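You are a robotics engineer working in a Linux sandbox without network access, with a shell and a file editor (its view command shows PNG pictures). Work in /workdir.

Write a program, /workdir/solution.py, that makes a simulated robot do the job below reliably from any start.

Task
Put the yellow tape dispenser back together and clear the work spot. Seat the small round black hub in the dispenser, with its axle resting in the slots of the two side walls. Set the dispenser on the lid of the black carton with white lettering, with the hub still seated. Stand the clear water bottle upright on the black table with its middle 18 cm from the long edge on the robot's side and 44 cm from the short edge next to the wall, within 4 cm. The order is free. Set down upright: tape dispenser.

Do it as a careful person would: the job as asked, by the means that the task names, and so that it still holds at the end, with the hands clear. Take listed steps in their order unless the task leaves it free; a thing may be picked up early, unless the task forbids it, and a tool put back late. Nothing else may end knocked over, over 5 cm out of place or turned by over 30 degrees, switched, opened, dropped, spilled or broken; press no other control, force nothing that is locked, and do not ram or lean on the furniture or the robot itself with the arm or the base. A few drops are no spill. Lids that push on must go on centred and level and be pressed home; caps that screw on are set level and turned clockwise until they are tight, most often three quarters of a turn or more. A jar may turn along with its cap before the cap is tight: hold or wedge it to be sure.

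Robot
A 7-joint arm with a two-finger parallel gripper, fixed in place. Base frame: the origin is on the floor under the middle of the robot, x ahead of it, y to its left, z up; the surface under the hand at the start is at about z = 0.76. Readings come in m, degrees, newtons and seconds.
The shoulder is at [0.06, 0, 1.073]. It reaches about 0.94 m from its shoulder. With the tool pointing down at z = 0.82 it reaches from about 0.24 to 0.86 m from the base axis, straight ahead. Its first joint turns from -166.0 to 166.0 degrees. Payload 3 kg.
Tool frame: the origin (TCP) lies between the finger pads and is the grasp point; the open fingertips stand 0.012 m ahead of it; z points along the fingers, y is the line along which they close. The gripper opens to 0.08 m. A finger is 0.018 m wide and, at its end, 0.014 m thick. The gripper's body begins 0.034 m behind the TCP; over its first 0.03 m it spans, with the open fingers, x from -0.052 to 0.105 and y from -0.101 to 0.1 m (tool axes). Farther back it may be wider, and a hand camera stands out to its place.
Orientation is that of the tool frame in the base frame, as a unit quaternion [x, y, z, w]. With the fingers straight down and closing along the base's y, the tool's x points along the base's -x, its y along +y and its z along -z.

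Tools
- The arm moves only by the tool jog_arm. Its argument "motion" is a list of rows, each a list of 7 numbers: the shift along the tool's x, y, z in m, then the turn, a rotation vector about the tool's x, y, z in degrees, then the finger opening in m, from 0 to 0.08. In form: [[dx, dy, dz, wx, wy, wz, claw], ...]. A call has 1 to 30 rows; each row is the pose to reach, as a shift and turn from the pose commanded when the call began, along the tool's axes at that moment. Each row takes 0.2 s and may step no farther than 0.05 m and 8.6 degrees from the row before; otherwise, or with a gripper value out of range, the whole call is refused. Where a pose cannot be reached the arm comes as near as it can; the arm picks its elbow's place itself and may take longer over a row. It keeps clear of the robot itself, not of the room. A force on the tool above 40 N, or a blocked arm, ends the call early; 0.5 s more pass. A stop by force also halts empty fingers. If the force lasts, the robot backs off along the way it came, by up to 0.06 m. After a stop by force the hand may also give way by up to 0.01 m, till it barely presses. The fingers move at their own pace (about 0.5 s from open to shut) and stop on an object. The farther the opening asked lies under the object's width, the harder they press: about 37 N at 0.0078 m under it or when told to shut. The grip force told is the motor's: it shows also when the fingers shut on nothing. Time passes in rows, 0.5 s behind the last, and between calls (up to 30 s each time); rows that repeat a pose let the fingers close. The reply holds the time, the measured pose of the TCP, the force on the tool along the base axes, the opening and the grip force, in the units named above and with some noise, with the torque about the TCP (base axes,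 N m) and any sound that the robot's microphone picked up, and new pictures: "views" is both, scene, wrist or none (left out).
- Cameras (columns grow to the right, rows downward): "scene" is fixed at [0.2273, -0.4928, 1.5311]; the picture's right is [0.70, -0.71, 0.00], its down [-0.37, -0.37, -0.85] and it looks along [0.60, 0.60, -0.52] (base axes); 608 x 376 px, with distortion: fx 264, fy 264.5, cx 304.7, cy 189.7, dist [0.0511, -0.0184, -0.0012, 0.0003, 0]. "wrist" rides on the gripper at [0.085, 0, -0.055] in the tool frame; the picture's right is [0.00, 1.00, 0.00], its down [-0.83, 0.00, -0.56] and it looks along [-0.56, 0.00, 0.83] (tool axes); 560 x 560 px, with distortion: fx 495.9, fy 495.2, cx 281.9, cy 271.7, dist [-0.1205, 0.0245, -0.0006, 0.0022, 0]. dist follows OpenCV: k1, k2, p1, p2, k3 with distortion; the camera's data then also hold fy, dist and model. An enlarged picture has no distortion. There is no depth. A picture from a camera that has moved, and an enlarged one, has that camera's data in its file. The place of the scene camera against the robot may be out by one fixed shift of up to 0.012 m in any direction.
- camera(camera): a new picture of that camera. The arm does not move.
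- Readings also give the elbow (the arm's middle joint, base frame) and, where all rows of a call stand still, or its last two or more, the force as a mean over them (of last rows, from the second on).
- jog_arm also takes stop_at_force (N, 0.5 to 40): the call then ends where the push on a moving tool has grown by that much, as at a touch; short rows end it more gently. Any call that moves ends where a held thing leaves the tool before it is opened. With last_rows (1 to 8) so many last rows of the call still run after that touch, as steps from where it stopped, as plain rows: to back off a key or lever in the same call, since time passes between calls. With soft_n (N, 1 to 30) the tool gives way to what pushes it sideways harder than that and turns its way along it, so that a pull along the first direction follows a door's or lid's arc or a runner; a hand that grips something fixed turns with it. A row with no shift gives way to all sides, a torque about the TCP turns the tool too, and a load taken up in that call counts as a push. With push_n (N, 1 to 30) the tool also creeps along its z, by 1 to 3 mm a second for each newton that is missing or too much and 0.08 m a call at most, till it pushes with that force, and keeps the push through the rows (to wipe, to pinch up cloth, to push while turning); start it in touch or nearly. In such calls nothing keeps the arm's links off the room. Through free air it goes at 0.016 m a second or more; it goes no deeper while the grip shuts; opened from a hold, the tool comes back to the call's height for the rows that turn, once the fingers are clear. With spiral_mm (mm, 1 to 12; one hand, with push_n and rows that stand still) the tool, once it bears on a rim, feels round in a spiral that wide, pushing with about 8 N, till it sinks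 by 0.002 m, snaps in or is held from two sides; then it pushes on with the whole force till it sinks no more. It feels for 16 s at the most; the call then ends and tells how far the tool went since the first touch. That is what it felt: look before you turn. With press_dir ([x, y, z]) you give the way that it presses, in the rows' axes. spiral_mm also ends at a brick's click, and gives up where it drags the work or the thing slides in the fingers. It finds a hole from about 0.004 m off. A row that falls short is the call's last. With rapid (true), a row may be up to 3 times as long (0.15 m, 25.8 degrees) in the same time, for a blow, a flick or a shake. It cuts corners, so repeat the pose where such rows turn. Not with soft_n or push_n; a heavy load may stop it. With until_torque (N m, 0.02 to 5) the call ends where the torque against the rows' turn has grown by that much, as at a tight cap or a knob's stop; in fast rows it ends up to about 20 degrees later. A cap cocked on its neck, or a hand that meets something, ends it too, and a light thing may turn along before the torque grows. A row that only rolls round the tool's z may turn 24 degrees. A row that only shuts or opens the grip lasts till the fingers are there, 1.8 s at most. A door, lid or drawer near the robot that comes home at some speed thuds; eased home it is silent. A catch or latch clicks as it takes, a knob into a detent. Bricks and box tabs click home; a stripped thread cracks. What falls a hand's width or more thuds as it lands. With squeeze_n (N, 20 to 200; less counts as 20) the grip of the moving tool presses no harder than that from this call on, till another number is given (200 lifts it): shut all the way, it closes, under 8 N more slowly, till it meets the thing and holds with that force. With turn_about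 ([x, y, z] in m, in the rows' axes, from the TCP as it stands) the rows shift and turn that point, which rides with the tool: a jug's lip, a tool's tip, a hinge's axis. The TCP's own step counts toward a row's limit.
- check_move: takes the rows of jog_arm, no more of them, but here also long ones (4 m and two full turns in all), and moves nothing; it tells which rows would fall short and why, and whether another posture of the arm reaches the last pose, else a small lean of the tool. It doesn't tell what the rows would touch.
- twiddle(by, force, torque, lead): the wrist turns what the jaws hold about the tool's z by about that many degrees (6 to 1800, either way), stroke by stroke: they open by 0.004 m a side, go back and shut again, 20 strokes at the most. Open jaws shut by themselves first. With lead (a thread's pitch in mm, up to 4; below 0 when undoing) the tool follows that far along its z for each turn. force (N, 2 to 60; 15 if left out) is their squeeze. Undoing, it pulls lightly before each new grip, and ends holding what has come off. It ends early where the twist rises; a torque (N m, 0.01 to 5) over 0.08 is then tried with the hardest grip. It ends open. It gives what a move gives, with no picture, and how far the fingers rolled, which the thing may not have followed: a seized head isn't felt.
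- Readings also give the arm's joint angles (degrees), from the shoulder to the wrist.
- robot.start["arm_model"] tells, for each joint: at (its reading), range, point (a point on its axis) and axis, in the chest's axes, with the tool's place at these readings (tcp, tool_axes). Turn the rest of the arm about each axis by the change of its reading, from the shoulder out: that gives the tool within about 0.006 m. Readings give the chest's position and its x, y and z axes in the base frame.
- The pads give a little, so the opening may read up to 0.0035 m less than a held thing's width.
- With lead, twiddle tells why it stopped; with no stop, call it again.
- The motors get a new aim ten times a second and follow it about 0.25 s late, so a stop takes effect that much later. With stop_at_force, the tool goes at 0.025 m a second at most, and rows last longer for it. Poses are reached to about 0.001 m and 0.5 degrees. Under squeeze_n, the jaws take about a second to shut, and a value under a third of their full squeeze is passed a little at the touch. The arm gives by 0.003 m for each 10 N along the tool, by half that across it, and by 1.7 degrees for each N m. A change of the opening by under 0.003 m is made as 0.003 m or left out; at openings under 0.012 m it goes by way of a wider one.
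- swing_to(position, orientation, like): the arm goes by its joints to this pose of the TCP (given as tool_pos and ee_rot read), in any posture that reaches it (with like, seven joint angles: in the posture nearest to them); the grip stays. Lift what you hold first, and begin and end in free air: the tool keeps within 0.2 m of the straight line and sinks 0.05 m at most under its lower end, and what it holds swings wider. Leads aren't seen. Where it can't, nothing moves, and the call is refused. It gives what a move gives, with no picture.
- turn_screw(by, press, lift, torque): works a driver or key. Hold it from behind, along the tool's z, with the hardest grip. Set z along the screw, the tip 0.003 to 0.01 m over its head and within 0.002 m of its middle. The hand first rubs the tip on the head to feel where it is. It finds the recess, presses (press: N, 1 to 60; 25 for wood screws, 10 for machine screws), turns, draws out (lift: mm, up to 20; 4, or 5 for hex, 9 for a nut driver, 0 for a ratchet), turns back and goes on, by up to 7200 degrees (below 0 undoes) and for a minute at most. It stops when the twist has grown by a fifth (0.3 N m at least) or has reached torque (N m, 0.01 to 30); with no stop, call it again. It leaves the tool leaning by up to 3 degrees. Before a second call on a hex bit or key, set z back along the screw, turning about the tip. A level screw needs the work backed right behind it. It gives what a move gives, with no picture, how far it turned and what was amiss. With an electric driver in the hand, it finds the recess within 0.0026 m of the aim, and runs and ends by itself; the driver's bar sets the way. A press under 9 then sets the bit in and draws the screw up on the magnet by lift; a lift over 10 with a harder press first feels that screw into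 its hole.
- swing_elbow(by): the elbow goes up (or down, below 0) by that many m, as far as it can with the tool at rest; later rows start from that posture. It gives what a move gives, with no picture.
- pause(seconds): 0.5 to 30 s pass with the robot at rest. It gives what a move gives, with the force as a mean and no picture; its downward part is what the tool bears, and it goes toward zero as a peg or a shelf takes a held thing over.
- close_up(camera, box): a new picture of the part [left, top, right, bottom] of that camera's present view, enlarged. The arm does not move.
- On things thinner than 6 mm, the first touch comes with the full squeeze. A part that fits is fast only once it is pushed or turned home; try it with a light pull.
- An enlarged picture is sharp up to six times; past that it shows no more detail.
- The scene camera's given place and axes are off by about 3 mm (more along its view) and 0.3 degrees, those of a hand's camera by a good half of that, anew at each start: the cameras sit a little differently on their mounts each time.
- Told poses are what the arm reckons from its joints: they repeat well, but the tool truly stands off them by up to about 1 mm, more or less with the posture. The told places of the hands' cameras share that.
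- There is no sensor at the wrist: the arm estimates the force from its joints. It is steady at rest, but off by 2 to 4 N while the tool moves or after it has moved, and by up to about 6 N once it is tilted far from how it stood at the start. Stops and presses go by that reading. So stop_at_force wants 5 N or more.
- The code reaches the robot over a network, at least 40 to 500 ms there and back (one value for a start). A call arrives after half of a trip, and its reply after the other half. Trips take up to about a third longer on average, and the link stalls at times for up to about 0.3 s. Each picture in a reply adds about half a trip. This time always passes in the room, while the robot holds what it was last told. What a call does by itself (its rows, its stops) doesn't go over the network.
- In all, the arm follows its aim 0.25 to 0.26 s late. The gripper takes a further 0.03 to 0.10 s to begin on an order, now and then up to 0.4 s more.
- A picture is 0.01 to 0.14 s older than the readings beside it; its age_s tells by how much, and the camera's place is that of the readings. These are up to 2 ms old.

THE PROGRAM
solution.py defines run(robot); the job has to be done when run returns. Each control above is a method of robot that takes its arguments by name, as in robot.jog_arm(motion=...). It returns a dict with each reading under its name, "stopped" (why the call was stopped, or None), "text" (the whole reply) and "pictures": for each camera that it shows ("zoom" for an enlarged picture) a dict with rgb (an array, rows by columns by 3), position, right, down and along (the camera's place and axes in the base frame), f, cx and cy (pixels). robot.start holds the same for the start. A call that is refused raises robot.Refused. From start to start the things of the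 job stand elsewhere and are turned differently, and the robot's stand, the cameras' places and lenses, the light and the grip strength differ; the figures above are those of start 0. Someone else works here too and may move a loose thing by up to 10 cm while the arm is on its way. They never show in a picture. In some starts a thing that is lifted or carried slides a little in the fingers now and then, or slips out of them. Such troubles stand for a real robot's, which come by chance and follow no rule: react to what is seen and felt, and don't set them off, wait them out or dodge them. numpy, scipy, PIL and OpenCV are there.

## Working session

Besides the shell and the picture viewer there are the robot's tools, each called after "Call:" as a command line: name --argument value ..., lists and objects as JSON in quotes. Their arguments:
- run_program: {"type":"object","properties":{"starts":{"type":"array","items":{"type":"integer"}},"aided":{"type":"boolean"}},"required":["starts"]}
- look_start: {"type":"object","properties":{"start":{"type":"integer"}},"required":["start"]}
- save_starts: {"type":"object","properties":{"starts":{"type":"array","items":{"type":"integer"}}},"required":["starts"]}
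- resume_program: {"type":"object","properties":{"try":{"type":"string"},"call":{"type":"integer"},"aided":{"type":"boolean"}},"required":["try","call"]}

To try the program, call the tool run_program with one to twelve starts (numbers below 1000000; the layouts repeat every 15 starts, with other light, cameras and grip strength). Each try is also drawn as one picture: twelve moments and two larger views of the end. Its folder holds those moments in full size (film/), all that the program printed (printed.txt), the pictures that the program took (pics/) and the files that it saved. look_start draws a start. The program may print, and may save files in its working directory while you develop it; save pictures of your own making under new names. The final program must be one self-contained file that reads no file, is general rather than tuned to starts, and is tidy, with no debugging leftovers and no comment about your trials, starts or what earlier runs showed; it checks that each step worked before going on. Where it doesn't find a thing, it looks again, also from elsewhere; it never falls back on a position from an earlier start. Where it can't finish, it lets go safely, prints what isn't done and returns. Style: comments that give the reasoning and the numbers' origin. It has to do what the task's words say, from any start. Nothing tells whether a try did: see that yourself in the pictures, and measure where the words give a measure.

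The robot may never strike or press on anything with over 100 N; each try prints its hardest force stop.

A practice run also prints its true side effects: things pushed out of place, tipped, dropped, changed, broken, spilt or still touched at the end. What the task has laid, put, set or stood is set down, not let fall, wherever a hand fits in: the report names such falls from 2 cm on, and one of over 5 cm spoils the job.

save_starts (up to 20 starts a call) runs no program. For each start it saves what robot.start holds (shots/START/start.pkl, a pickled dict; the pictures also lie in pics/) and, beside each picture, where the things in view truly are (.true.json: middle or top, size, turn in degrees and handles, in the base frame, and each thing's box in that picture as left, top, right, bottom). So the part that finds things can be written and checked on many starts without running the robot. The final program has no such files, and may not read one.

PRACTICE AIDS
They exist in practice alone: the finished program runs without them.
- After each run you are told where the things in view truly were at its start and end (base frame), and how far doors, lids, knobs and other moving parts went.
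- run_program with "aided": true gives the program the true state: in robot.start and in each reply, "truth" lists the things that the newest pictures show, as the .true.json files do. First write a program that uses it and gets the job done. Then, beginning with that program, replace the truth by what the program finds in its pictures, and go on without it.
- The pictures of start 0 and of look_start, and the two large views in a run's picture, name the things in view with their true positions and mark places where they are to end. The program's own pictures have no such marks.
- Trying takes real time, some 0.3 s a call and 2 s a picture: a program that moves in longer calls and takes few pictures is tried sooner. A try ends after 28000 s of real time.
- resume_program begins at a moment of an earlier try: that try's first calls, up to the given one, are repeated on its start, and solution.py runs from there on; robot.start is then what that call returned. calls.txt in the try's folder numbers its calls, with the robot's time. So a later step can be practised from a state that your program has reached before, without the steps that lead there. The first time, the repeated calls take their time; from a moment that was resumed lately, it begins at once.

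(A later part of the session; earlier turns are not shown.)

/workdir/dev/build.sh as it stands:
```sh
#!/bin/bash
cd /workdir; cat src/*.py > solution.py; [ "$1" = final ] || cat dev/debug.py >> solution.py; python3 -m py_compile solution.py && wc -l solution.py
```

```bash
cd /workdir && cat src/30_arm.py
```

```text
# ---------------------------------------------------------------- the arm's reach and room

# Links and joint ranges, from robot.start["arm_model"]. The joints turn about z, y, z, y, z, y, z.
SHOULDER = np.array([0.06, 0, 1.073])
UPPER_ARM, FOREARM, HAND = np.array([[0.0825, 0, 0.316], [-0.0825, 0, 0.384], [-0.088, 0, 0.207]])
LOWEST, HIGHEST = np.array([[-164, -99, -164, 6, -164, -33, -209], [164, 99, 164, 174, 164, 179, 119]])
LONGEST_SPAN = 0.714    # shoulder to wrist, 5 mm short of the straight arm
FOLDED = np.array([-20, 0, 95, 0, 117])     # joints 2 to 6 with the hand high above the table
CAMERA = Pose([0.085, 0, -0.055], axes_from(np.array([-0.564, 0, 0.826]), Y))
OPEN = 0.08
# Balls (x, y, z, radius) that cover fingers, body, camera and flange, in the tool frame.
HAND_BALLS = MM * np.array(
    [(0, y, 0, 13) for y in (-47, 47)] + [(0, y, -22, 15) for y in (-54, 54)]
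    + [(0, y, -64, 34) for y in (-74, -37, 0, 37, 74)] + [(0, y, -92, 36) for y in (-60, 60)]
    + [(-40, 0, -58, 26), (90, 0, -62, 30), (0, 0, -125, 55), (0, 0, -175, 58), (0, 0, -225, 62)])
NO_LOAD = np.zeros((0, 4))


def joint_turns(axis, degrees):
    cos, sin = np.cos(np.radians(degrees)), np.sin(np.radians(degrees))
    i, j = (axis + 1) % 3, (axis + 2) % 3
    turns = np.zeros(np.shape(degrees) + (3, 3))
    turns[..., axis, axis], turns[..., i, i], turns[..., j, j] = 1, cos, cos
    turns[..., j, i], turns[..., i, j] = sin, -sin
    return turns


def forward(joints):
    """Elbow, wrist, tool point and tool axes for one set of joint angles or many."""
    j1, j2, j3, j4, j5, j6, j7 = np.transpose(joints)
    upper = joint_turns(2, j1) @ joint_turns(1, j2) @ joint_turns(2, j3)
    fore = upper @ joint_turns(1, j4)
    hand = fore @ joint_turns(2, j5) @ joint_turns(1, j6)
    elbow = SHOULDER + upper @ UPPER_ARM
    wrist = elbow + fore @ FOREARM
    return elbow, wrist, wrist + hand @ HAND, hand @ joint_turns(2, j7)


def postures(tool):
    """All sets of joint angles that give this tool pose. With the last joint chosen, the wrist's
    place is fixed; its distance gives the elbow's angle, and the rest follows in closed form."""
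    j7 = np.arange(LOWEST[6] + 5, HIGHEST[6] - 4, 1.5)
    hand = tool.axes @ joint_turns(2, -j7)
    to_wrist = tool.at - hand @ HAND - SHOULDER
    span = np.linalg.norm(to_wrist, axis=1)
    a, b = np.linalg.norm(UPPER_ARM), np.linalg.norm(FOREARM)
    j4 = np.degrees(np.arccos(np.clip((span ** 2 - a * a - b * b) / (2 * a * b), -1, 1))
                    + np.arctan2(UPPER_ARM[0], UPPER_ARM[2]) - np.arctan2(FOREARM[0], FOREARM[2]))
    in_fore = joint_turns(1, -j4) @ UPPER_ARM + FOREARM
    in_hand = np.einsum("nji,nj->ni", hand, to_wrist)
    sine = -in_hand[:, 1] / in_fore[:, 0]
    possible = (span < LONGEST_SPAN) & (span > 0.22) & (np.abs(sine) < 1)
    j7, j4, hand, in_fore, in_hand, sine = (v[possible] for v in (j7, j4, hand, in_fore, in_hand, sine))
    found = []
    for j5 in (np.arcsin(sine), np.copysign(np.pi, sine) - np.arcsin(sine)):
        j6 = np.arctan2(in_fore[:, 0] * np.cos(j5), in_fore[:, 2]) - np.arctan2(in_hand[:, 0], in_hand[:, 2])
        j5, j6 = np.degrees(j5), (np.degrees(j6) + 90) % 360 - 90
        upper = hand @ joint_turns(1, -j6) @ joint_turns(2, -j5) @ joint_turns(1, -j4)
        for side in (1, -1):
            shoulder = np.degrees([np.arctan2(side * upper[:, 1, 2], side * upper[:, 0, 2]),
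                                   side * np.arccos(np.clip(upper[:, 2, 2], -1, 1)),
                                   np.arctan2(side * upper[:, 2, 1], -side * upper[:, 2, 0])])
            found.append(np.c_[shoulder.T, j4, j5, j6, j7])
    found = np.vstack(found)
    # Leaning far back, the upper arm would meet the camera pole on the stand.
    return found[((found > LOWEST + 4) & (found < HIGHEST - 4)).all(1) & (found[:, 1] > -50)]


def strain(joints):
    """How awkward postures are: twisted, near a joint's stop, stretched or with the wrist folded over."""
    room = np.minimum(joints - LOWEST, HIGHEST - joints)
    return ((joints[:, 2] / 60) ** 2 + (joints[:, 4] / 90) ** 2 + (np.clip(20 - room, 0, None) ** 2).sum(1) / 200
            + (np.clip(55 - joints[:, 3], 0, None) / 18) ** 2 + np.clip(15 - joints[:, 5], 0, None) / 15)


class Room:
    """What the arm keeps clear of: upright blocks with rounded corners, by name."""

    def __init__(self):
        self.blocks = {}
        self.put("table", Pose(TABLE_Z * Z), half=(9, 9))

    def put(self, name, top, half=(0, 0), radius=0.0):
        self.blocks[name] = top, np.array(half), radius

    def distance(self, points, skip=()):
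        least = np.full(points.shape[:-1], np.inf)
        for name, (top, half, radius) in self.blocks.items():
            if name not in skip:
                local = top.local(points)
                out = np.abs(local[..., :2]) - half
                side = np.linalg.norm(np.maximum(out, 0), axis=-1) + np.minimum(out.max(-1), 0) - radius
                least = np.minimum(least, np.hypot(np.maximum(side, 0), np.maximum(local[..., 2], 0))
                                   + np.minimum(np.maximum(side, local[..., 2]), 0))
        return least

    def clearance(self, joints, skip=(), load=NO_LOAD):
        """The least gap between the room and the arm with its load, for each posture."""
        elbow, wrist, tool, axes = forward(np.atleast_2d(joints))
        balls = np.vstack([HAND_BALLS, load])
        hand = tool[:, None] + balls[:, :3] @ axes.swapaxes(1, 2)
        forearm = elbow[:, None] + np.linspace(0, 1, 6)[:, None] * (wrist - elbow)[:, None]
        return np.minimum((self.distance(hand, skip) - balls[:, 3]).min(1),
                          (self.distance(forearm, skip) - (0.10, 0.10, 0.085, 0.085, 0.09, 0.085)).min(1))

    def reach(self, tool, skip=(), load=NO_LOAD, near=None):
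        """The easiest clear posture for a tool pose and its cost; (None, inf) if there is none."""
        joints = postures(tool)
        cost = strain(joints) + (0 if near is None else (((joints - near) / 25) ** 2).sum(1))
        best = np.argsort(cost)[:60]
        gap = self.clearance(joints[best], skip, load)
        cost = np.where(gap > 0, cost[best] + np.clip(0.025 - gap, 0, None) * 60, np.inf)
        if not np.isfinite(cost).any():
            return None, np.inf
        return joints[best[cost.argmin()]], cost.min()

    def follow(self, path, skip, joints):
        """The worst cost along a path of tool poses that the arm takes without changing posture."""
        worst = 0
        for tool in path:
            before = joints
            joints, cost = self.reach(tool, skip, near=before)
            if joints is None or np.abs(joints - before).max() > 40:
                return np.inf
            worst = max(worst, strain(joints[None])[0])
        return worst


def between(start, end, metres, degrees):
    """Poses on the straight way to the end, no farther apart than this."""
    twist = start.twist_to(end)
    count = int(np.ceil(max(np.linalg.norm(twist[:3]) / metres, np.degrees(np.linalg.norm(twist[3:])) / degrees, 1)))
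    return [start.twisted(twist * k / count) for k in range(1, count + 1)]


def view_of(target, azimuth, tilt, distance):
    """The tool pose that makes the camera look at the target, tilted so far from straight down."""
    sight = np.sin(np.radians(tilt)) * heading(azimuth) - np.cos(np.radians(tilt)) * Z
    return Pose(target - distance * sight, axes_from(sight, heading(azimuth + 90))) @ CAMERA.inverse()


class Arm:
    """The robot's calls, in terms of poses in the base frame."""

    def __init__(self, robot, room):
        self.robot, self.room = robot, room
        self.opening, self.mount_error = OPEN, np.zeros(6)
        self.load, self.load_width = NO_LOAD, None
        self.setbacks = 0
        self.note(robot.start)

    def note(self, reply):
        self.tool = Pose(reply["tool_pos"], Rotation.from_quat(reply["ee_rot"]).as_matrix())
        self.joints, self.gap = np.array(reply["joint angles"], float), reply["finger_gap"]
        self.force = np.array(reply["ft_force"], float)
        if self.load_width and (self.gap < 0.6 * self.load_width or "left the tool" in (reply.get("stopped") or "")):
            self.load, self.load_width = NO_LOAD, None
            raise Setback("what was held has slipped out of the fingers")
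        return reply

    def rest(self):
        """The arm trails its aim, and creeps the last millimetre only after a call has ended."""
        self.note(self.robot.pause(seconds=0.5))

    def look(self):
        """A picture at rest, with the readings of the same moment."""
        reply = self.note(self.robot.jog_arm(motion=[[0, 0, 0, 0, 0, 0, float(self.opening)]], views="wrist"))
        return Picture(reply["pictures"]["wrist"], self.tool, self.gap, self.mount_error)

    def jog(self, poses, openings=None, **options):
        """One row for each pose; tells whether the motion was stopped."""
        openings = [self.opening] * len(poses) if openings is None else openings
        for first in range(0, len(poses), 30):
            rows = []
            for pose, self.opening in zip(poses[first:first + 30], openings[first:]):
                step = self.tool.inverse() @ pose
                rows.append([*step.at.tolist(), *Rotation.from_matrix(step.axes).as_rotvec(degrees=True).tolist(),
                             float(self.opening)])
            if self.note(self.robot.jog_arm(motion=rows, **options))["stopped"]:
                return True
        return False

    def glide(self, *poses, step=0.025):
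        """Straight through the poses, in free air."""
        path = [pose for start, end in zip((self.tool, *poses), poses) for pose in between(start, end, step, 7)]
        if self.jog(path) or not self.tool.near(poses[-1], 0.012, 4):
            self.rest()
            raise Setback("the arm did not get where it was sent")

    def settle(self, pose):
        self.glide(pose)
        for _ in range(3):
            self.rest()
            if self.tool.near(pose, 0.4 * MM, 0.4):
                break
            self.jog([pose])

    def feel(self, pose, force, near):
        """Slowly toward the pose; tells whether something was touched. The force is estimated from the
        joints and can stop the arm for nothing, so a stop farther off than near has to happen twice."""
        for _ in range(4):
            before = self.tool
            touched = self.jog(between(self.tool, pose, 3 * MM, 2), stop_at_force=force)
            self.rest()
            if not touched or self.tool.near(pose, near, 5) or self.tool.near(before, 1.5 * MM, 5):
                break
        return touched

    def spread(self, opening):
        self.load, self.load_width = NO_LOAD, None
        steps = np.arange(self.gap, opening, 4 * MM)[1:] if self.opening == 0 else []
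        self.jog([self.tool] * (len(steps) + 2), [*steps, opening, opening])

    def clasp(self, squeeze, narrowest, widest):
        """Shuts the fingers, and checks by the gap that they hold what they were meant to."""
        self.jog([self.tool] * 6, [0] * 6, squeeze_n=squeeze)
        self.rest()
        if not narrowest < self.gap < widest:
            raise Setback(f"the fingers closed to {self.gap / MM:.0f} mm")
        self.load_width = self.gap

    def swing(self, joints):
        """In short legs, so that the robot's own path stays the one that was checked."""
        start = self.joints
        legs = int(np.ceil(np.abs((joints - start) / (50, 35, 50, 40, 70, 50, 110)).max()))
        for leg in range(1, legs + 1):
            aim = start + (joints - start) * leg / legs
            _, _, at, axes = forward(aim)
            try:
                stopped = self.note(self.robot.swing_to(
                    position=at.tolist(), orientation=Rotation.from_matrix(axes).as_quat().tolist(),
                    like=aim.tolist()))["stopped"]
            except self.robot.Refused as refusal:
                raise Setback(f"a swing was refused: {refusal}") from None
            if stopped:
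                raise Setback(f"a swing was stopped: {stopped}")

    def travel(self, tool, joints=None):
        """By the joints to a tool pose, folding the arm on the way as far as the room asks for."""
        if joints is None:
            joints, _ = self.room.reach(tool, load=self.load)
        if joints is None:
            raise Setback("no clear posture reaches the pose")
        ends = np.array([self.joints, joints])
        folded = np.c_[ends[:, 0], [FOLDED] * 2, ends[:, 6]]
        wanted = min(0.03, *self.room.clearance(ends, load=self.load) - 3 * MM)
        routes = []
        for shares in sorted(grid(*[(0, 0.3, 0.6, 1)] * 2).reshape(-1, 2), key=sum):
            route = [ends[0], *(ends + shares[:, None] * (folded - ends)), ends[1]]
            samples = np.vstack([np.linspace(a, b, 25) for a, b in zip(route, route[1:])])
            routes.append((self.room.clearance(samples, load=self.load).min(), route))
            if routes[-1][0] >= wanted:
                break
        gap, route = max(routes, key=lambda pair: pair[0])
        if gap < min(wanted, 0):
            raise Setback("no clear way leads to the pose")
        for before, aim in zip(route, route[1:]):
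            if np.abs(aim - before).max() > 0.5:
                self.swing(aim)

    def view(self, target, distance, azimuth=None, tilt=25):
        """A picture of the target from as near to the wished place as the arm comes easily."""
        azimuth = bearing(target - SHOULDER) if azimuth is None else azimuth
        azimuth += (0, 20, -20, 40, -40)[self.setbacks % 5]     # what one view has missed, another may show
        best = (np.inf, None, None)
        changes = [(abs(a) / 15 + abs(t) / 10 + (d - 1) * 8, a, t, d)
                   for a in (0, 20, -20, 45, -45, 75, -75) for t in (0, 12, 24, -12) for d in (1, 1.2, 1.5, 2)]
        for change, a, t, d in sorted(changes):
            if change < best[0]:
                tool = view_of(target, azimuth + a, tilt + t, distance * d)
                joints, cost = self.room.reach(tool, load=self.load)
                if cost + change < best[0]:
                    best = cost + change, tool, joints
        if best[1] is None:
            raise Setback("the camera can't be brought to look there")
        self.travel(*best[1:])
        return self.look()
```

```bash
cd /workdir && sed -n 1,330p src/40_job.py
```

```text
# ---------------------------------------------------------------- grips and carries

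def width_grip(lean, roll=0):
    """The tool in the dispenser's frame, across both walls, the camera over the hub's end. The sides
    taper, so the pads bear with their lowest corners, and those have to lie over the centre of weight,
    12 mm ahead of the middle. A seated hub asks for 20 degrees of lean; the cutter allows 28."""
    leans, along, up = np.transpose([(-30, 14, 63), (-20, 16, 63), (0, 17, 63), (8, 11, 63),
                                     (20, 7, 63), (24, 5, 63), (28, 3.5, 66)])
    at = MM * np.array([np.interp(lean, leans, along), 0, np.interp(lean, leans, up)])
    return Pose(at, turn(X, roll) @ turn(Y, lean) @ axes_from(-Z, -X))


def wall_grip(side, lean, camera):
    """The tool in the dispenser's frame, pinching one wall of the empty well, with the camera over
    the hub's end (-1) or over the cutter (1), which it clears only when it leans back."""
    return Pose(MM * np.array([4, 22 * side, 70]), turn(Y, lean) @ axes_from(-Z, camera * X))


def tipped(side, degrees):
    """The dispenser's pose in its own frame after tipping about one long edge of its foot."""
    edge = Pose(41 * MM * side * Y)
    return edge @ Pose(np.zeros(3), turn(X, -side * degrees)) @ edge.inverse()


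# The hub is taken across its diameter, 58 degrees off its axle: steep enough to clear the table
# when it lies, and upright enough to clear the walls when it is seated. This is the hub in the tool.
HUB_IN_HAND = Pose(6 * MM * Z, axes_from(turn(Y, 180 - 58) @ Z, Y))


def insertion(dispenser, side, held=HUB_IN_HAND):
    """The tool pose that puts the held hub on its seat, with the hand on that side of the dispenser."""
    axle = side * dispenser.y
    seated = Pose(dispenser(Dispenser.SEAT), axes_from(axle, np.cross(axle, Z)))
    return seated @ Pose(held.at, axes_from(held.z, Y)).inverse()


def backed(tool, distance):
    return tool.shifted(-distance * tool.z)


# Balls (x, y, z, radius) round the things, with room for them to sag or slide a little in the fingers.
BALLS = {"hub": MM * np.array([(0, 0, 0, 44)]),
         "dispenser": MM * np.array([(u, 0, 42, 62) for u in (-60, -20, 20, 60)]),
         "bottle": MM * np.array([(0, 0, z, 45) for z in (-198, -152, -107, -62)])}
LID_LIFT = 0.04     # how high the dispenser passes over the lid's edge


def carry_paths(start, goal, height):
    """Ways for a thing from above start to above goal at this height: straight or bowed, turning the
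    short or the long way round, the plainest first. A tilt at either end fades along the way."""
    first, last = (Rotation.from_matrix(turn(Z, -bearing(pose.x)) @ pose.axes).as_rotvec() for pose in (start, goal))
    short = (bearing(goal.x) - bearing(start.x) + 180) % 360 - 180
    way = (goal.at - start.at) * [1, 1, 0]
    for bow in (0, 0.07, -0.07, 0.14, -0.14):
        for yaw in (short, short - np.copysign(360, short)):
            shares = np.linspace(0, 1, 2 + int(max(np.linalg.norm(way) / 0.05, abs(yaw) / 12)))
            yield [Pose(np.r_[start.at[:2], height] + share * way + bow * np.sin(np.pi * share) * np.cross(Z, unit(way)),
                        turn(Z, bearing(start.x) + share * yaw)
                        @ Rotation.from_rotvec(first + share * (last - first)).as_matrix()) for share in shares]


def margin_on(lid, dispenser):
    """How far the dispenser's foot stays inside the lid's edges."""
    return (Lid.HALF - np.abs(lid.local(dispenser(Dispenser.FOOT))[:, :2])).min()


def refit(model, picture, pose):
    """The pose made exact in a close picture; None if the thing is no longer about there."""
    found, share, _ = fit(model, pose, [picture], slack(xy=4 * MM, z=0.3 * MM, yaw=2), (8, 5, 3, 2, 1))
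    return found if share > 0.55 and found.near(pose, 0.012, 5) else None


def refit_dispenser(picture, pose):
    """From just above, its ends are out of view, so its place along its length stays as it was."""
    found = refit(Dispenser, picture, pose)
    return found and found.shifted((pose.at - found.at) @ found.x * found.x)


# ---------------------------------------------------------------- the job

class Job:
    def __init__(self, robot):
        self.room = Room()
        self.arm = Arm(robot, self.room)
        self.overview = []
        self.edge = self.bottle_goal = self.lid = self.places_on_lid = self.bare = None
        self.dispenser = self.hub = self.bottle = None      # as last seen
        self.hub_tried = False
        self.held = None            # what the hand holds: name, pose in the tool, and where it was taken

    # ------------------------------------------------------------ looking

    def sweep(self, tilt, spot=lambda pictures: None, turned=0):
        """Pictures from high up, round the robot, until spot finds something in them."""
        azimuths = np.arange(-70, 71, 35) + turned
        pictures = []
        for azimuth in azimuths if self.arm.joints[0] < 0 else azimuths[::-1]:
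            eye = np.r_[SHOULDER[:2], 1.43] + 0.29 * heading(azimuth)
            self.arm.travel(view_of(eye, azimuth, tilt, 0))
            pictures.append(self.arm.look())
            found = spot(pictures[-1:])
            if found is not None:
                return found
        self.overview = pictures if tilt < 30 else self.overview

    def search(self, what, spot, tilts=(22, 45)):
        """Looks all round, then again from in between."""
        for turned in (0, -17):
            for tilt in tilts:
                found = self.sweep(tilt, spot, turned)
                if found is not None:
                    return found
        raise Setback(f"{what} is not to be seen")

    def survey(self):
        """Finds the table's edges, the wall, the bucket and the carton, and roughly the loose things."""
        for turned in (0, -17):
            self.sweep(22, turned=turned)
            self.edge = spot_near_edge(self.overview)
            end = self.edge and spot_wall_end(self.overview, self.edge)
            if end:
                break
        else:
            raise Setback("the table's edges are not to be seen")
        side = np.sign(end)
        self.room.put("wall", self.edge @ Pose([0, end + side * 1.05, 3]), half=(9, 1))
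        bucket = spot_bucket(self.overview)
        if bucket is not None:
            self.room.put("bucket", Pose(np.r_[bucket[:2], BUCKET_RIM + 0.015]), radius=BUCKET_RADIUS + 0.005)
            self.room.put("knob", Pose(np.r_[bucket[:2], BUCKET_TOP]), radius=0.03)
        # The bucket hides most of the short edge, so its corner is measured from above.
        corner = self.arm.view(self.edge([0, end - side * 0.06, 0]), 0.65, bearing(side * self.edge.y), 15)
        end = spot_wall_end([corner], self.edge) or end
        self.bottle_goal = self.edge([BOTTLE_GOAL[0], end - side * BOTTLE_GOAL[1], 0])
        self.bare = bare_ground(self.overview)
        self.keep("dispenser", spot_dispenser(self.overview, [TABLE_Z]))
        self.keep("bottle", spot_bottle(self.overview))
        self.find_lid()

    def keep(self, name, pose):
        """Notes where a thing is, and puts a block round it for the arm to keep clear of."""
        setattr(self, name, pose)
        if pose is None:
            return None
        if name == "dispenser":
            self.room.put(name, Pose(pose.at + 0.11 * Z, turn(Z, bearing(pose.x))), half=(0.106, 0.041))
        elif name == "hub":
            self.room.put(name, Pose(pose.at + 0.03 * Z), radius=0.04)
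        else:
            foot = pose(-Bottle.TO_FOOT * Z)
            top = Pose(np.r_[(pose.at + foot)[:2] / 2, max(pose.at[2] + 0.008, foot[2] + Bottle.RADIUS)], turn(Z, bearing(pose.z)))
            self.room.put(name, top, half=(np.linalg.norm((pose.at - foot)[:2]) / 2, 0), radius=Bottle.RADIUS)
        return pose

    def find_lid(self):
        for _ in range(2):
            rough = self.lid or self.search("the carton", spot_lid, (45, 22))
            self.room.put("carton", rough, half=Lid.HALF)
            self.lid = spot_lid([self.arm.view(rough.at, 0.45, tilt=45)])
            if self.lid:
                self.room.put("carton", self.lid, half=Lid.HALF)
                self.places_on_lid = self.rate_places_on_lid()
                return self.lid
        raise Setback("the carton's lid is not recognised")

    def surfaces(self):
        return [TABLE_Z, self.lid.at[2]]

    def find_dispenser(self):
        for _ in range(2):
            rough = self.dispenser or self.search("the dispenser", lambda new: spot_dispenser(new, self.surfaces()))
            self.keep("dispenser", rough)
            picture = self.arm.view(rough(Dispenser.MIDDLE), 0.36, tilt=30)
            if self.keep("dispenser", spot_dispenser([picture], self.surfaces())):
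                return self.dispenser
        raise Setback("the dispenser is not recognised")

    def on_table(self, points, margin):
        across = self.edge.local(points)[..., 0]
        return (across > margin) & (across < TABLE_WIDTH - margin)

    def find_hub(self):
        """Looks closely where the hub was, then at the dark discs on the table."""
        def places():
            if self.hub is not None:
                yield self.hub.at
            for turned in (None, 0, -17):
                if turned is not None:
                    self.sweep(22, turned=turned)
                discs = dark_discs(self.overview, SHOULDER + 0.3 * self.edge.x, 0.85)
                yield from discs[self.on_table(discs, 0.02) & (np.linalg.norm(discs - SHOULDER, axis=1) < 0.97)][:3]

        for place in places():
            picture = self.arm.view(place, 0.3, tilt=15)
            for disc in dark_discs([picture], place, 0.2)[:3]:
                hub = spot_lying_hub(picture, disc)
                if hub:
                    return self.keep("hub", hub)
        raise Setback("the hub is not to be seen")

    def calibrate(self):
        """The camera sits a few millimetres off its told place, more than the hub's play in the
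        fingers or in the slots. Seen from four sides, the hub's sharp circles tell by how much."""
        hub = self.find_hub()
        outward = bearing(hub.at - SHOULDER)
        pictures = [self.arm.view(hub.at, distance, outward + azimuth, tilt)
                    for azimuth, tilt, distance in ((-60, 35, 0.2), (20, 10, 0.18), (100, 35, 0.24), (175, 20, 0.18))]
        singles = [spot_lying_hub(picture, hub.at) for picture in pictures]
        if not all(singles):
            raise Setback("the hub is no longer where it was")
        # The single fits differ by the mount's error; solving for it first brings all circles within reach.
        rows = np.vstack([np.c_[np.eye(3), -picture.tool.axes] for picture in pictures])
        first = np.linalg.lstsq(np.vstack([rows, 0.1 * np.eye(6)[3:]]),
                                np.r_[np.ravel([single.at for single in singles]), np.zeros(3)], rcond=None)[0]
        for picture in pictures:
            picture.correct(np.r_[first[3:], 0, 0, 0])
        guess = Pose(np.r_[first[:2], TABLE_Z + Hub.LYING_HEIGHT], singles[0].axes)
        hub, share, mount = fit(Hub, guess, pictures, slack(xy=5 * MM, z=0.05 * MM, tilt=3),
                                (2, 1.5, 1.5, 1, 1, 0.6, 0.6), slack(3 * MM, 3 * MM, 0.2, 0.2))
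        mount[:3] += first[3:]
        if share < 0.7 or np.linalg.norm(mount[:3]) > 9 * MM:
            raise Setback("the views of the hub don't agree")
        self.arm.mount_error = self.arm.mount_error + mount
        self.keep("hub", hub)

    def hub_is_seated(self):
        """Looks at the hub's face over a wall: its circles must lie round the seat."""
        outward = bearing(self.dispenser.at - SHOULDER)
        sides = sorted((self.dispenser.y, -self.dispenser.y), key=lambda side: -side @ heading(outward))
        for side in sides:
            picture = self.arm.view(self.dispenser(Dispenser.SEAT), 0.3, bearing(side + 0.7 * heading(outward)), 50)
            dispenser, share, _ = fit(Dispenser, self.dispenser, [picture], slack(xy=0.01, z=MM, yaw=5), (6, 4, 2, 1))
            if share < 0.5:
                raise Setback("the dispenser is no longer where it was")
            picture.hidden[picture.channel("pure yellow") > 0.3] = 1
            seated = Pose(dispenser(Dispenser.SEAT), axes_from(dispenser.y, Z))
            shifts = MM * grid(*[(-2, -1, 0, 1, 2)] * 3).reshape(-1, 3)
            hub, share = match_hub([picture], [seated], shifts, slack(MM, MM, 1.5, 1.5))
            if share > 0.6 and hub.near(seated, 4 * MM, 5):
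                return True
        return False

    # ------------------------------------------------------------ moving the dispenser

    def approach(self, name, grip, refit, opening=OPEN):
        """Brings the open hand to the grip on a thing, measuring its pose again on the way in.
        grip gives the tool's pose for the thing's, refit the thing's pose in a picture, or None."""
        pose = getattr(self, name)
        self.arm.spread(opening)
        self.arm.travel(backed(grip(pose), 0.09))
        for distance in (0.09, 0.045):
            self.arm.glide(backed(grip(pose), distance))
            pose = refit(self.arm.look(), pose)
            if pose is None:
                raise Setback(f"the {name} is no longer where it was")
        self.arm.settle(backed(grip(pose), 0.04))
        if self.arm.feel(grip(pose), 10, near=4 * MM) and not self.arm.tool.near(grip(pose), 4 * MM, 3):
            raise Setback(f"the fingers touched something on their way to the {name}")
        return pose

    def lift(self, name, pose, height):
        """Lifts the thing that the fingers have closed on. From now on it goes with the arm."""
        in_tool = self.arm.tool.inverse() @ pose
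        self.held = name, in_tool, self.arm.tool
        self.arm.load = np.c_[in_tool(BALLS[name][:, :3]), BALLS[name][:, 3]]
        self.room.blocks.pop(name, None)
        self.arm.glide(self.arm.tool.shifted(height * Z), step=0.012)

    def plan_carry(self, name, start, goal, grip, lifts):
        """The first path, as poses of the tool, that the arm can follow in one posture with itself and
        the thing clear of the room; None if there is none."""
        joints, _ = self.room.reach(start @ grip, [name])
        for lift in lifts if joints is not None else ():
            for path in carry_paths(start, goal, max(start.at[2], goal.at[2]) + lift):
                centres = np.array([pose(BALLS[name][:, :3]) for pose in path])
                gaps = (self.room.distance(centres, [name, "table"]) - BALLS[name][:, 3]).min(1)
                tools = [pose @ grip for pose in path]
                if gaps.min() >= min(0, gaps[0], gaps[-1]) and self.room.follow(
                        [*between(start @ grip, tools[0], 0.06, 10), *tools[1:], goal @ grip], [name], joints) < 6:
                    return tools

    def carry(self, name, grip, path, goal):
        self.lift(name, self.arm.tool @ grip.inverse(), 0.03)
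        self.arm.glide(*path)
        self.set_down(goal @ grip)

    def set_down(self, tool):
        """Lowers what is held until its weight is taken over, lets go and backs away. The dispenser
        weighs 10 N; for the light things the force is the least that the arm tells from its own noise."""
        name, in_tool, _ = self.held
        self.arm.glide(tool.shifted(0.03 * Z))
        self.arm.rest()
        touched = self.arm.feel(tool.shifted(-0.015 * Z), 14 if name == "dispenser" else 6, near=0.021)
        if not touched or self.arm.tool.at[2] > tool.at[2] + 0.025:
            raise Setback(f"the {name} did not come to rest at the height where it should")
        self.release()
        self.keep(name, tool @ in_tool)

    def release(self):
        """Opens by degrees, so that a thing that stands on an edge settles gently, and backs away."""
        self.held = None
        self.arm.spread(min(self.arm.gap + 0.024, OPEN))
        self.arm.glide(backed(self.arm.tool, 0.03), step=0.008)
        self.arm.glide(backed(self.arm.tool, 0.05))

    def insertion_side(self, dispenser):
        """The side from which the hub is best put in, and the cost of that."""
        return min((max(self.room.reach(insertion(dispenser, side).shifted(shift), ["dispenser", "hub"])[1]
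                        for shift in (0 * Z, 0.08 * Z, 0.13 * Z + 0.12 * side * dispenser.y)), side)
                   for side in (1, -1))[::-1]

    def is_workable(self, dispenser):
        """Whether the hub can be put in here with ease, and the whole then be carried to the lid."""
        return (dispenser.at[2] < TABLE_Z + 0.01 and self.insertion_side(dispenser)[1] < 2.5
                and self.plan_to_lid(dispenser) is not None)

    def work_spots(self):
        """Bare places at middle reach for the dispenser, its cutter toward the robot; the best first."""
        spots = []
        for radius, azimuth, yaw in grid(np.arange(0.48, 0.69, 0.04), np.arange(-90, 91, 4), (0, -20, 20)).reshape(-1, 3):
            pose = Pose(np.r_[SHOULDER[:2], TABLE_Z] + radius * heading(azimuth), turn(Z, azimuth + 180 + yaw))
            spine = pose(np.outer((-0.065, -0.02, 0.02, 0.065), X))
            bare = map_coordinates(self.bare, (spine - GROUND[0, 0]).T[:2] / CELL, order=1).min()
            room = self.room.distance(spine + 0.02 * Z, ["dispenser", "table"]).min()
            if self.on_table(spine, 0.08).all() and room > 0.11 and bare > 0.02:
                spots.append((60 * max(0.075 - bare, 0) + 10 * max(0.17 - room, 0) + 8 * abs(radius - 0.6)
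                              + abs(yaw) / 60 + np.linalg.norm(pose.at - self.dispenser.at), pose))
        return [pose for _, pose in sorted(spots, key=lambda pair: pair[0])]
```

```bash
cd /workdir && sed -n '331,$p' src/40_job.py
```

```text
    def grips_for_empty(self):
        """Ways to take the empty dispenser, the easiest first, as (grip, wall side, tipping angle).
        Where it stands too far out for the hand to come down square on it, a slanting pinch on the
        near wall still reaches; the dispenser then tips toward the robot to meet the pads."""
        ways = [(abs(lean) / 40 + abs(roll) / 6, width_grip(lean, roll), 0, 0)
                for lean, roll in product((-28, -20, -10, 0, 8, 20, 26), (-4, 0, 4))]
        ways += [(1.5 + tip / 12 + abs(lean) / 25, wall_grip(side, lean, camera), side, tip)
                 for side, tip, lean, camera in product((1, -1), range(0, 36, 5), range(-38, 23, 12), (-1, 1))
                 if camera < 0 or lean < -20]
        costs = [cost + max(self.room.reach(pose, ["dispenser"])[1] for pose in (tool, tool.shifted(0.07 * Z)))
                 for cost, *way in ways for tool in [self.dispenser @ self.entry(*way)]]
        return [ways[k][1:] for k in np.argsort(costs)[:8] if np.isfinite(costs[k])]

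    @staticmethod
    def entry(grip, side, tip):
        """The tool in the frame of the standing dispenser as the fingers begin to close. For a pinch it
        stands outward of the wall, so that the inner finger has room in the well."""
        if not side:
            return grip
        slant = turn(X, -side * tip)
        return Pose(grip.at + MM * np.array([0, -7 * side, 7]) + slant @ (MM * np.array([0, 14 * side, -4])),
                    slant @ grip.axes)

    def plan_to_work_spot(self):
        grips = self.grips_for_empty()
        for goal in filter(self.is_workable, self.work_spots()[:60]):
            for grip, side, tip in grips:
                path = self.plan_carry("dispenser", self.dispenser @ tipped(side, tip), goal, grip, (0.05, 0.09))
                if path:
                    return grip, side, tip, path, goal
        raise Setback("no way is found to bring the dispenser within easy reach")

    def bring_to_work_spot(self):
        grip, side, tip, path, goal = self.plan_to_work_spot()
        opening = 0.045 if side else OPEN
        start = self.approach("dispenser", lambda pose: pose @ self.entry(grip, side, tip), refit_dispenser, opening)
        if side:
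            poses = between(self.arm.tool, start @ tipped(side, tip) @ grip, 4 * MM, 5)
            self.arm.jog(poses, np.linspace(opening, 0.017, len(poses)), squeeze_n=200)
        self.arm.clasp(200, *((0.010, 0.021) if side else (0.060, 0.070)))
        self.carry("dispenser", grip, path, goal)

    def rate_places_on_lid(self):
        """Poses for the dispenser on the lid with the grip that reaches them, the safest first. The
        carton bridges two pails, so the load stays within 55 mm of its middle across them. Where the
        lid is at the end of the arm's reach, the hand leans farther, or the foot's near edge lands first."""
        outward = heading(bearing(self.lid.at - SHOULDER))
        places = []
        for x, y, yaw in grid(np.arange(-0.09, 0.091, 0.01), np.arange(-0.055, 0.056, 0.011), range(0, 360, 15)).reshape(-1, 3):
            flat = self.lid @ Pose([x, y, 0], turn(Z, yaw))
            margin = margin_on(self.lid, flat)
            for lean, tip in product((20, 24, 28), (0, 4, 8, 12)) if margin > 0.009 and flat.x @ outward < -0.4 else ():
                pose, grip = flat @ tipped(-np.sign(flat.y @ outward), tip), width_grip(lean)
                if np.linalg.norm(backed(pose @ grip, HAND[2]).at + LID_LIFT * Z - SHOULDER) < LONGEST_SPAN - HAND[0]:
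                    places.append((60 * max(0.035 - margin, 0) + 15 * abs(y) + tip / 12 + (lean - 20) / 8, pose, grip))
        rated = []
        for cost, pose, grip in sorted(places, key=lambda place: place[0]):
            if not rated or cost < min(rated)[0] + 0.3:
                rated.append((cost + self.room.reach(pose.shifted(LID_LIFT * Z) @ grip, ["dispenser"])[1], len(rated), pose, grip))
        return [(pose, grip) for cost, _, pose, grip in sorted(rated)[:4] if np.isfinite(cost)]

    def plan_to_lid(self, start):
        for goal, grip in self.places_on_lid:
            if self.room.reach(start @ grip, ["dispenser"])[1] < 3:
                path = self.plan_carry("dispenser", start, goal, grip, [LID_LIFT])
                if path:
                    return grip, path, goal

    def bring_to_lid(self):
        self.find_lid()
        plan = self.plan_to_lid(self.dispenser)
        if plan is None:
            raise Setback("no way is found to bring the dispenser onto the lid")
        self.approach("dispenser", lambda pose: pose @ plan[0], refit_dispenser)
        self.arm.clasp(200, 0.060, 0.070)
        self.carry("dispenser", *plan)

    # ------------------------------------------------------------ the hub

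    def take_hub(self):
        hub = self.hub
        grips = [Pose(np.zeros(3), turn(Z, a)) @ HUB_IN_HAND.inverse() for a in range(0, 360, 10)]

        def cost(grip):
            tool = hub @ grip
            # Both fingers clear the table best when they close along a level line.
            return (8 * abs(tool.y[2]) + 3 * tool.z[2] + self.room.reach(tool, ["hub"])[1]
                    + self.room.reach(backed(tool, 0.09))[1])

        def refit_hub(picture, pose):
            shifts = MM * grid(*[np.arange(-6, 7, 1.5)] * 2, [0]).reshape(-1, 3)
            found, share = match_hub([picture], [pose], shifts, slack(xy=3 * MM, z=MM, tilt=2))
            return found if share > 0.65 else None

        grip = min(grips, key=cost)
        if not np.isfinite(cost(grip)):
            raise Setback("the hand has no room to take the hub")
        hub = self.approach("hub", lambda pose: pose @ grip, refit_hub)
        self.arm.clasp(25, 0.070, 0.0775)
        self.lift("hub", hub, 0.08)

    def hub_in_hand(self, picture):
        """The hub's pose in the tool's frame. Between flat pads it can slide, and turn about their normal."""
        guesses = [picture.tool @ Pose(HUB_IN_HAND.at, turn(Y, a) @ HUB_IN_HAND.axes) for a in range(-20, 21, 5)]
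        shifts = MM * grid(np.arange(-12, 13, 1.5), [0], np.arange(-12, 13, 1.5)).reshape(-1, 3)
        hub, share = match_hub([picture], guesses, shifts @ picture.tool.axes.T, slack(5 * MM, 5 * MM, 4, 4))
        if share < 0.65:
            raise Setback("the hub is not seen in the fingers as it should be")
        return picture.tool.inverse() @ hub

    def aim_at_slots(self, side):
        """Measures the dispenser and the held hub in the posture of the insertion itself, so that
        the errors of arm and camera drop out. Gives the tool's pose with the hub on its seat."""
        pictures = []
        for shift in (0.13 * Z + 0.12 * side * self.dispenser.y, 0.085 * Z):
            tool = insertion(self.dispenser, side).shifted(shift)
            self.arm.glide(tool) if self.arm.tool.near(tool, 0.2, 15) else self.arm.travel(tool)
            picture = self.arm.look()
            held = self.hub_in_hand(picture)
            picture.paint(picture.hidden, (picture.tool @ held)(Hub.BODY))
            pictures.append(picture)
            if not self.keep("dispenser", refit(Dispenser, picture, self.dispenser)):
                raise Setback("the dispenser is no longer where it was")
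        dispenser, _, _ = fit(Dispenser, self.dispenser, pictures, slack(xy=3 * MM, z=MM, yaw=1), (2, 1, 1))
        return insertion(dispenser, side, held)

    def seat_hub(self):
        self.take_hub()
        side, _ = self.insertion_side(self.dispenser)
        self.hub_tried = True
        for spread in (1.5 * MM, 3 * MM):
            seated = self.aim_at_slots(side)
            # Where it stops tells what is off: the drum meets a wall's top 49 mm over the seat, the
            # axle 14 mm over it. The next try is then a little across or along the dispenser.
            across, along = [0, spread, -spread], [0, 1.5 * spread, -1.5 * spread]
            height = 0.056
            while across and along:
                aim = seated.shifted(across[0] * self.dispenser.y + along[0] * self.dispenser.x)
                self.arm.settle(aim.shifted(height * Z))
                self.arm.feel(aim.shifted(-4 * MM * Z), 8, near=9 * MM)
                stop = self.arm.tool.at[2] - seated.at[2]
                if stop < 5 * MM:
                    self.release()
                    return
                (across if stop > 0.018 else along).pop(0)
                height = stop + 6 * MM
                self.arm.glide(aim.shifted(height * Z), step=0.01)
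            self.arm.glide(seated.shifted(0.085 * Z), step=0.015)
        raise Setback("the hub does not go down into the slots")

    # ------------------------------------------------------------ the bottle

    def find_bottle(self):
        for _ in range(2):
            rough = self.keep("bottle", self.bottle or self.search("the bottle", spot_bottle))
            if self.keep("bottle", spot_bottle([self.arm.view(rough.at, 0.33)])):
                return self.bottle
        raise Setback("the bottle is not recognised")

    def stand_bottle(self):
        """Carries it by the cap, which is stiff, and from which it hangs upright by itself."""
        place = self.bottle_goal + Bottle.TO_FOOT * Z
        grips = [Pose(-2 * MM * Z, turn(Y, lean) @ axes_from(-Z, X)) for lean in (-35, -20, -10, 0, 10, 20, 35)]

        def ranked(at, grip):
            poses = [Pose(at, turn(Z, yaw)) for yaw in range(0, 360, 15)]
            costs = [max(self.room.reach(tool, ["bottle"])[1] for tool in (pose @ grip, backed(pose @ grip, 0.09)))
                     for pose in poses]
            return [(costs[k], poses[k]) for k in np.argsort(costs)[:5] if np.isfinite(costs[k])]

        plans = [(a + b + angle(start.x, goal.x) / 200 + angle(grip.z, -Z) / 60, start, goal, grip) for grip in grips
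                 for goals in [ranked(place, grip)] for a, start in ranked(self.bottle.at, grip) for b, goal in goals]
        for _, start, goal, grip in sorted(plans, key=lambda plan: plan[0])[:25]:
            path = self.plan_carry("bottle", start, goal, grip, [0.035])
            if path:
                break
        else:
            raise Setback("no way is found to carry the bottle")
        self.approach("bottle", lambda pose: Pose(pose.at, start.axes) @ grip, partial(refit, Bottle))
        self.arm.clasp(20, 0.026, 0.035)
        self.carry("bottle", grip, path, goal)

    # ------------------------------------------------------------ the whole

    def prepare(self):
        if self.lid is None or self.bottle_goal is None:
            self.survey()
        self.calibrate()
        return True

    def work_on_dispenser(self):
        """Looks how dispenser and hub stand and does the next thing that is missing; True once nothing is."""
        dispenser = self.find_dispenser()
        if self.hub_tried and self.hub_is_seated():
            if dispenser.at[2] > TABLE_Z + 0.01 and margin_on(self.lid, dispenser) > 0:
                return True
            self.bring_to_lid()
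        else:
            self.find_hub()
            self.hub_tried = False
            self.seat_hub() if self.is_workable(dispenser) else self.bring_to_work_spot()
        return False

    def work_on_bottle(self):
        if np.linalg.norm((self.find_bottle().at - self.bottle_goal)[:2]) < 0.02:
            return True
        self.stand_bottle()
        return False

    def recover(self):
        """Frees the hand. What it holds goes back to where it was taken; what it has lost is looked
        for under it first."""
        if self.held and self.arm.load_width:
            origin = self.held[2]
            top = max(self.arm.tool.at[2] + 0.01, origin.at[2] + 0.08)
            self.arm.glide(*(pose.shifted((top - pose.at[2]) * Z) for pose in (self.arm.tool, origin)))
            self.set_down(origin)
        elif self.held:
            name, in_tool, origin = self.held
            lost = self.arm.tool @ in_tool
            self.keep(name, lost.shifted(((origin @ in_tool).at[2] - lost.at[2]) * Z))
            self.release()
        elif self.room.clearance(self.arm.joints)[0] < 0.015:
            self.release()

    def persist(self, work, attempts):
        """Calls work until it tells that all is done. After a setback the hand is freed first."""
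        upset = False
        for _ in range(attempts):
            try:
                if upset:
                    self.recover()
                upset = False
                if work():
                    return True
            except Setback as setback:
                print("Setback:", setback)
                self.arm.setbacks += 1
                upset = True
        return False

    def run(self):
        """The bottle comes last, since the elbow passes low over its goal on the way to the carton."""
        if not self.persist(self.prepare, 5):
            print("Not done: anything; the things on the table were not all found.")
            return
        if not self.persist(self.work_on_dispenser, 12):
            print("Not done: the dispenser does not stand on the lid with its hub seated.")
        if not self.persist(self.work_on_bottle, 8):
            print("Not done: the bottle does not stand at its place.")


def run(robot):
    Job(robot).run()
```

```bash
cd /workdir && dev/build.sh
```

```text
1477 solution.py
```

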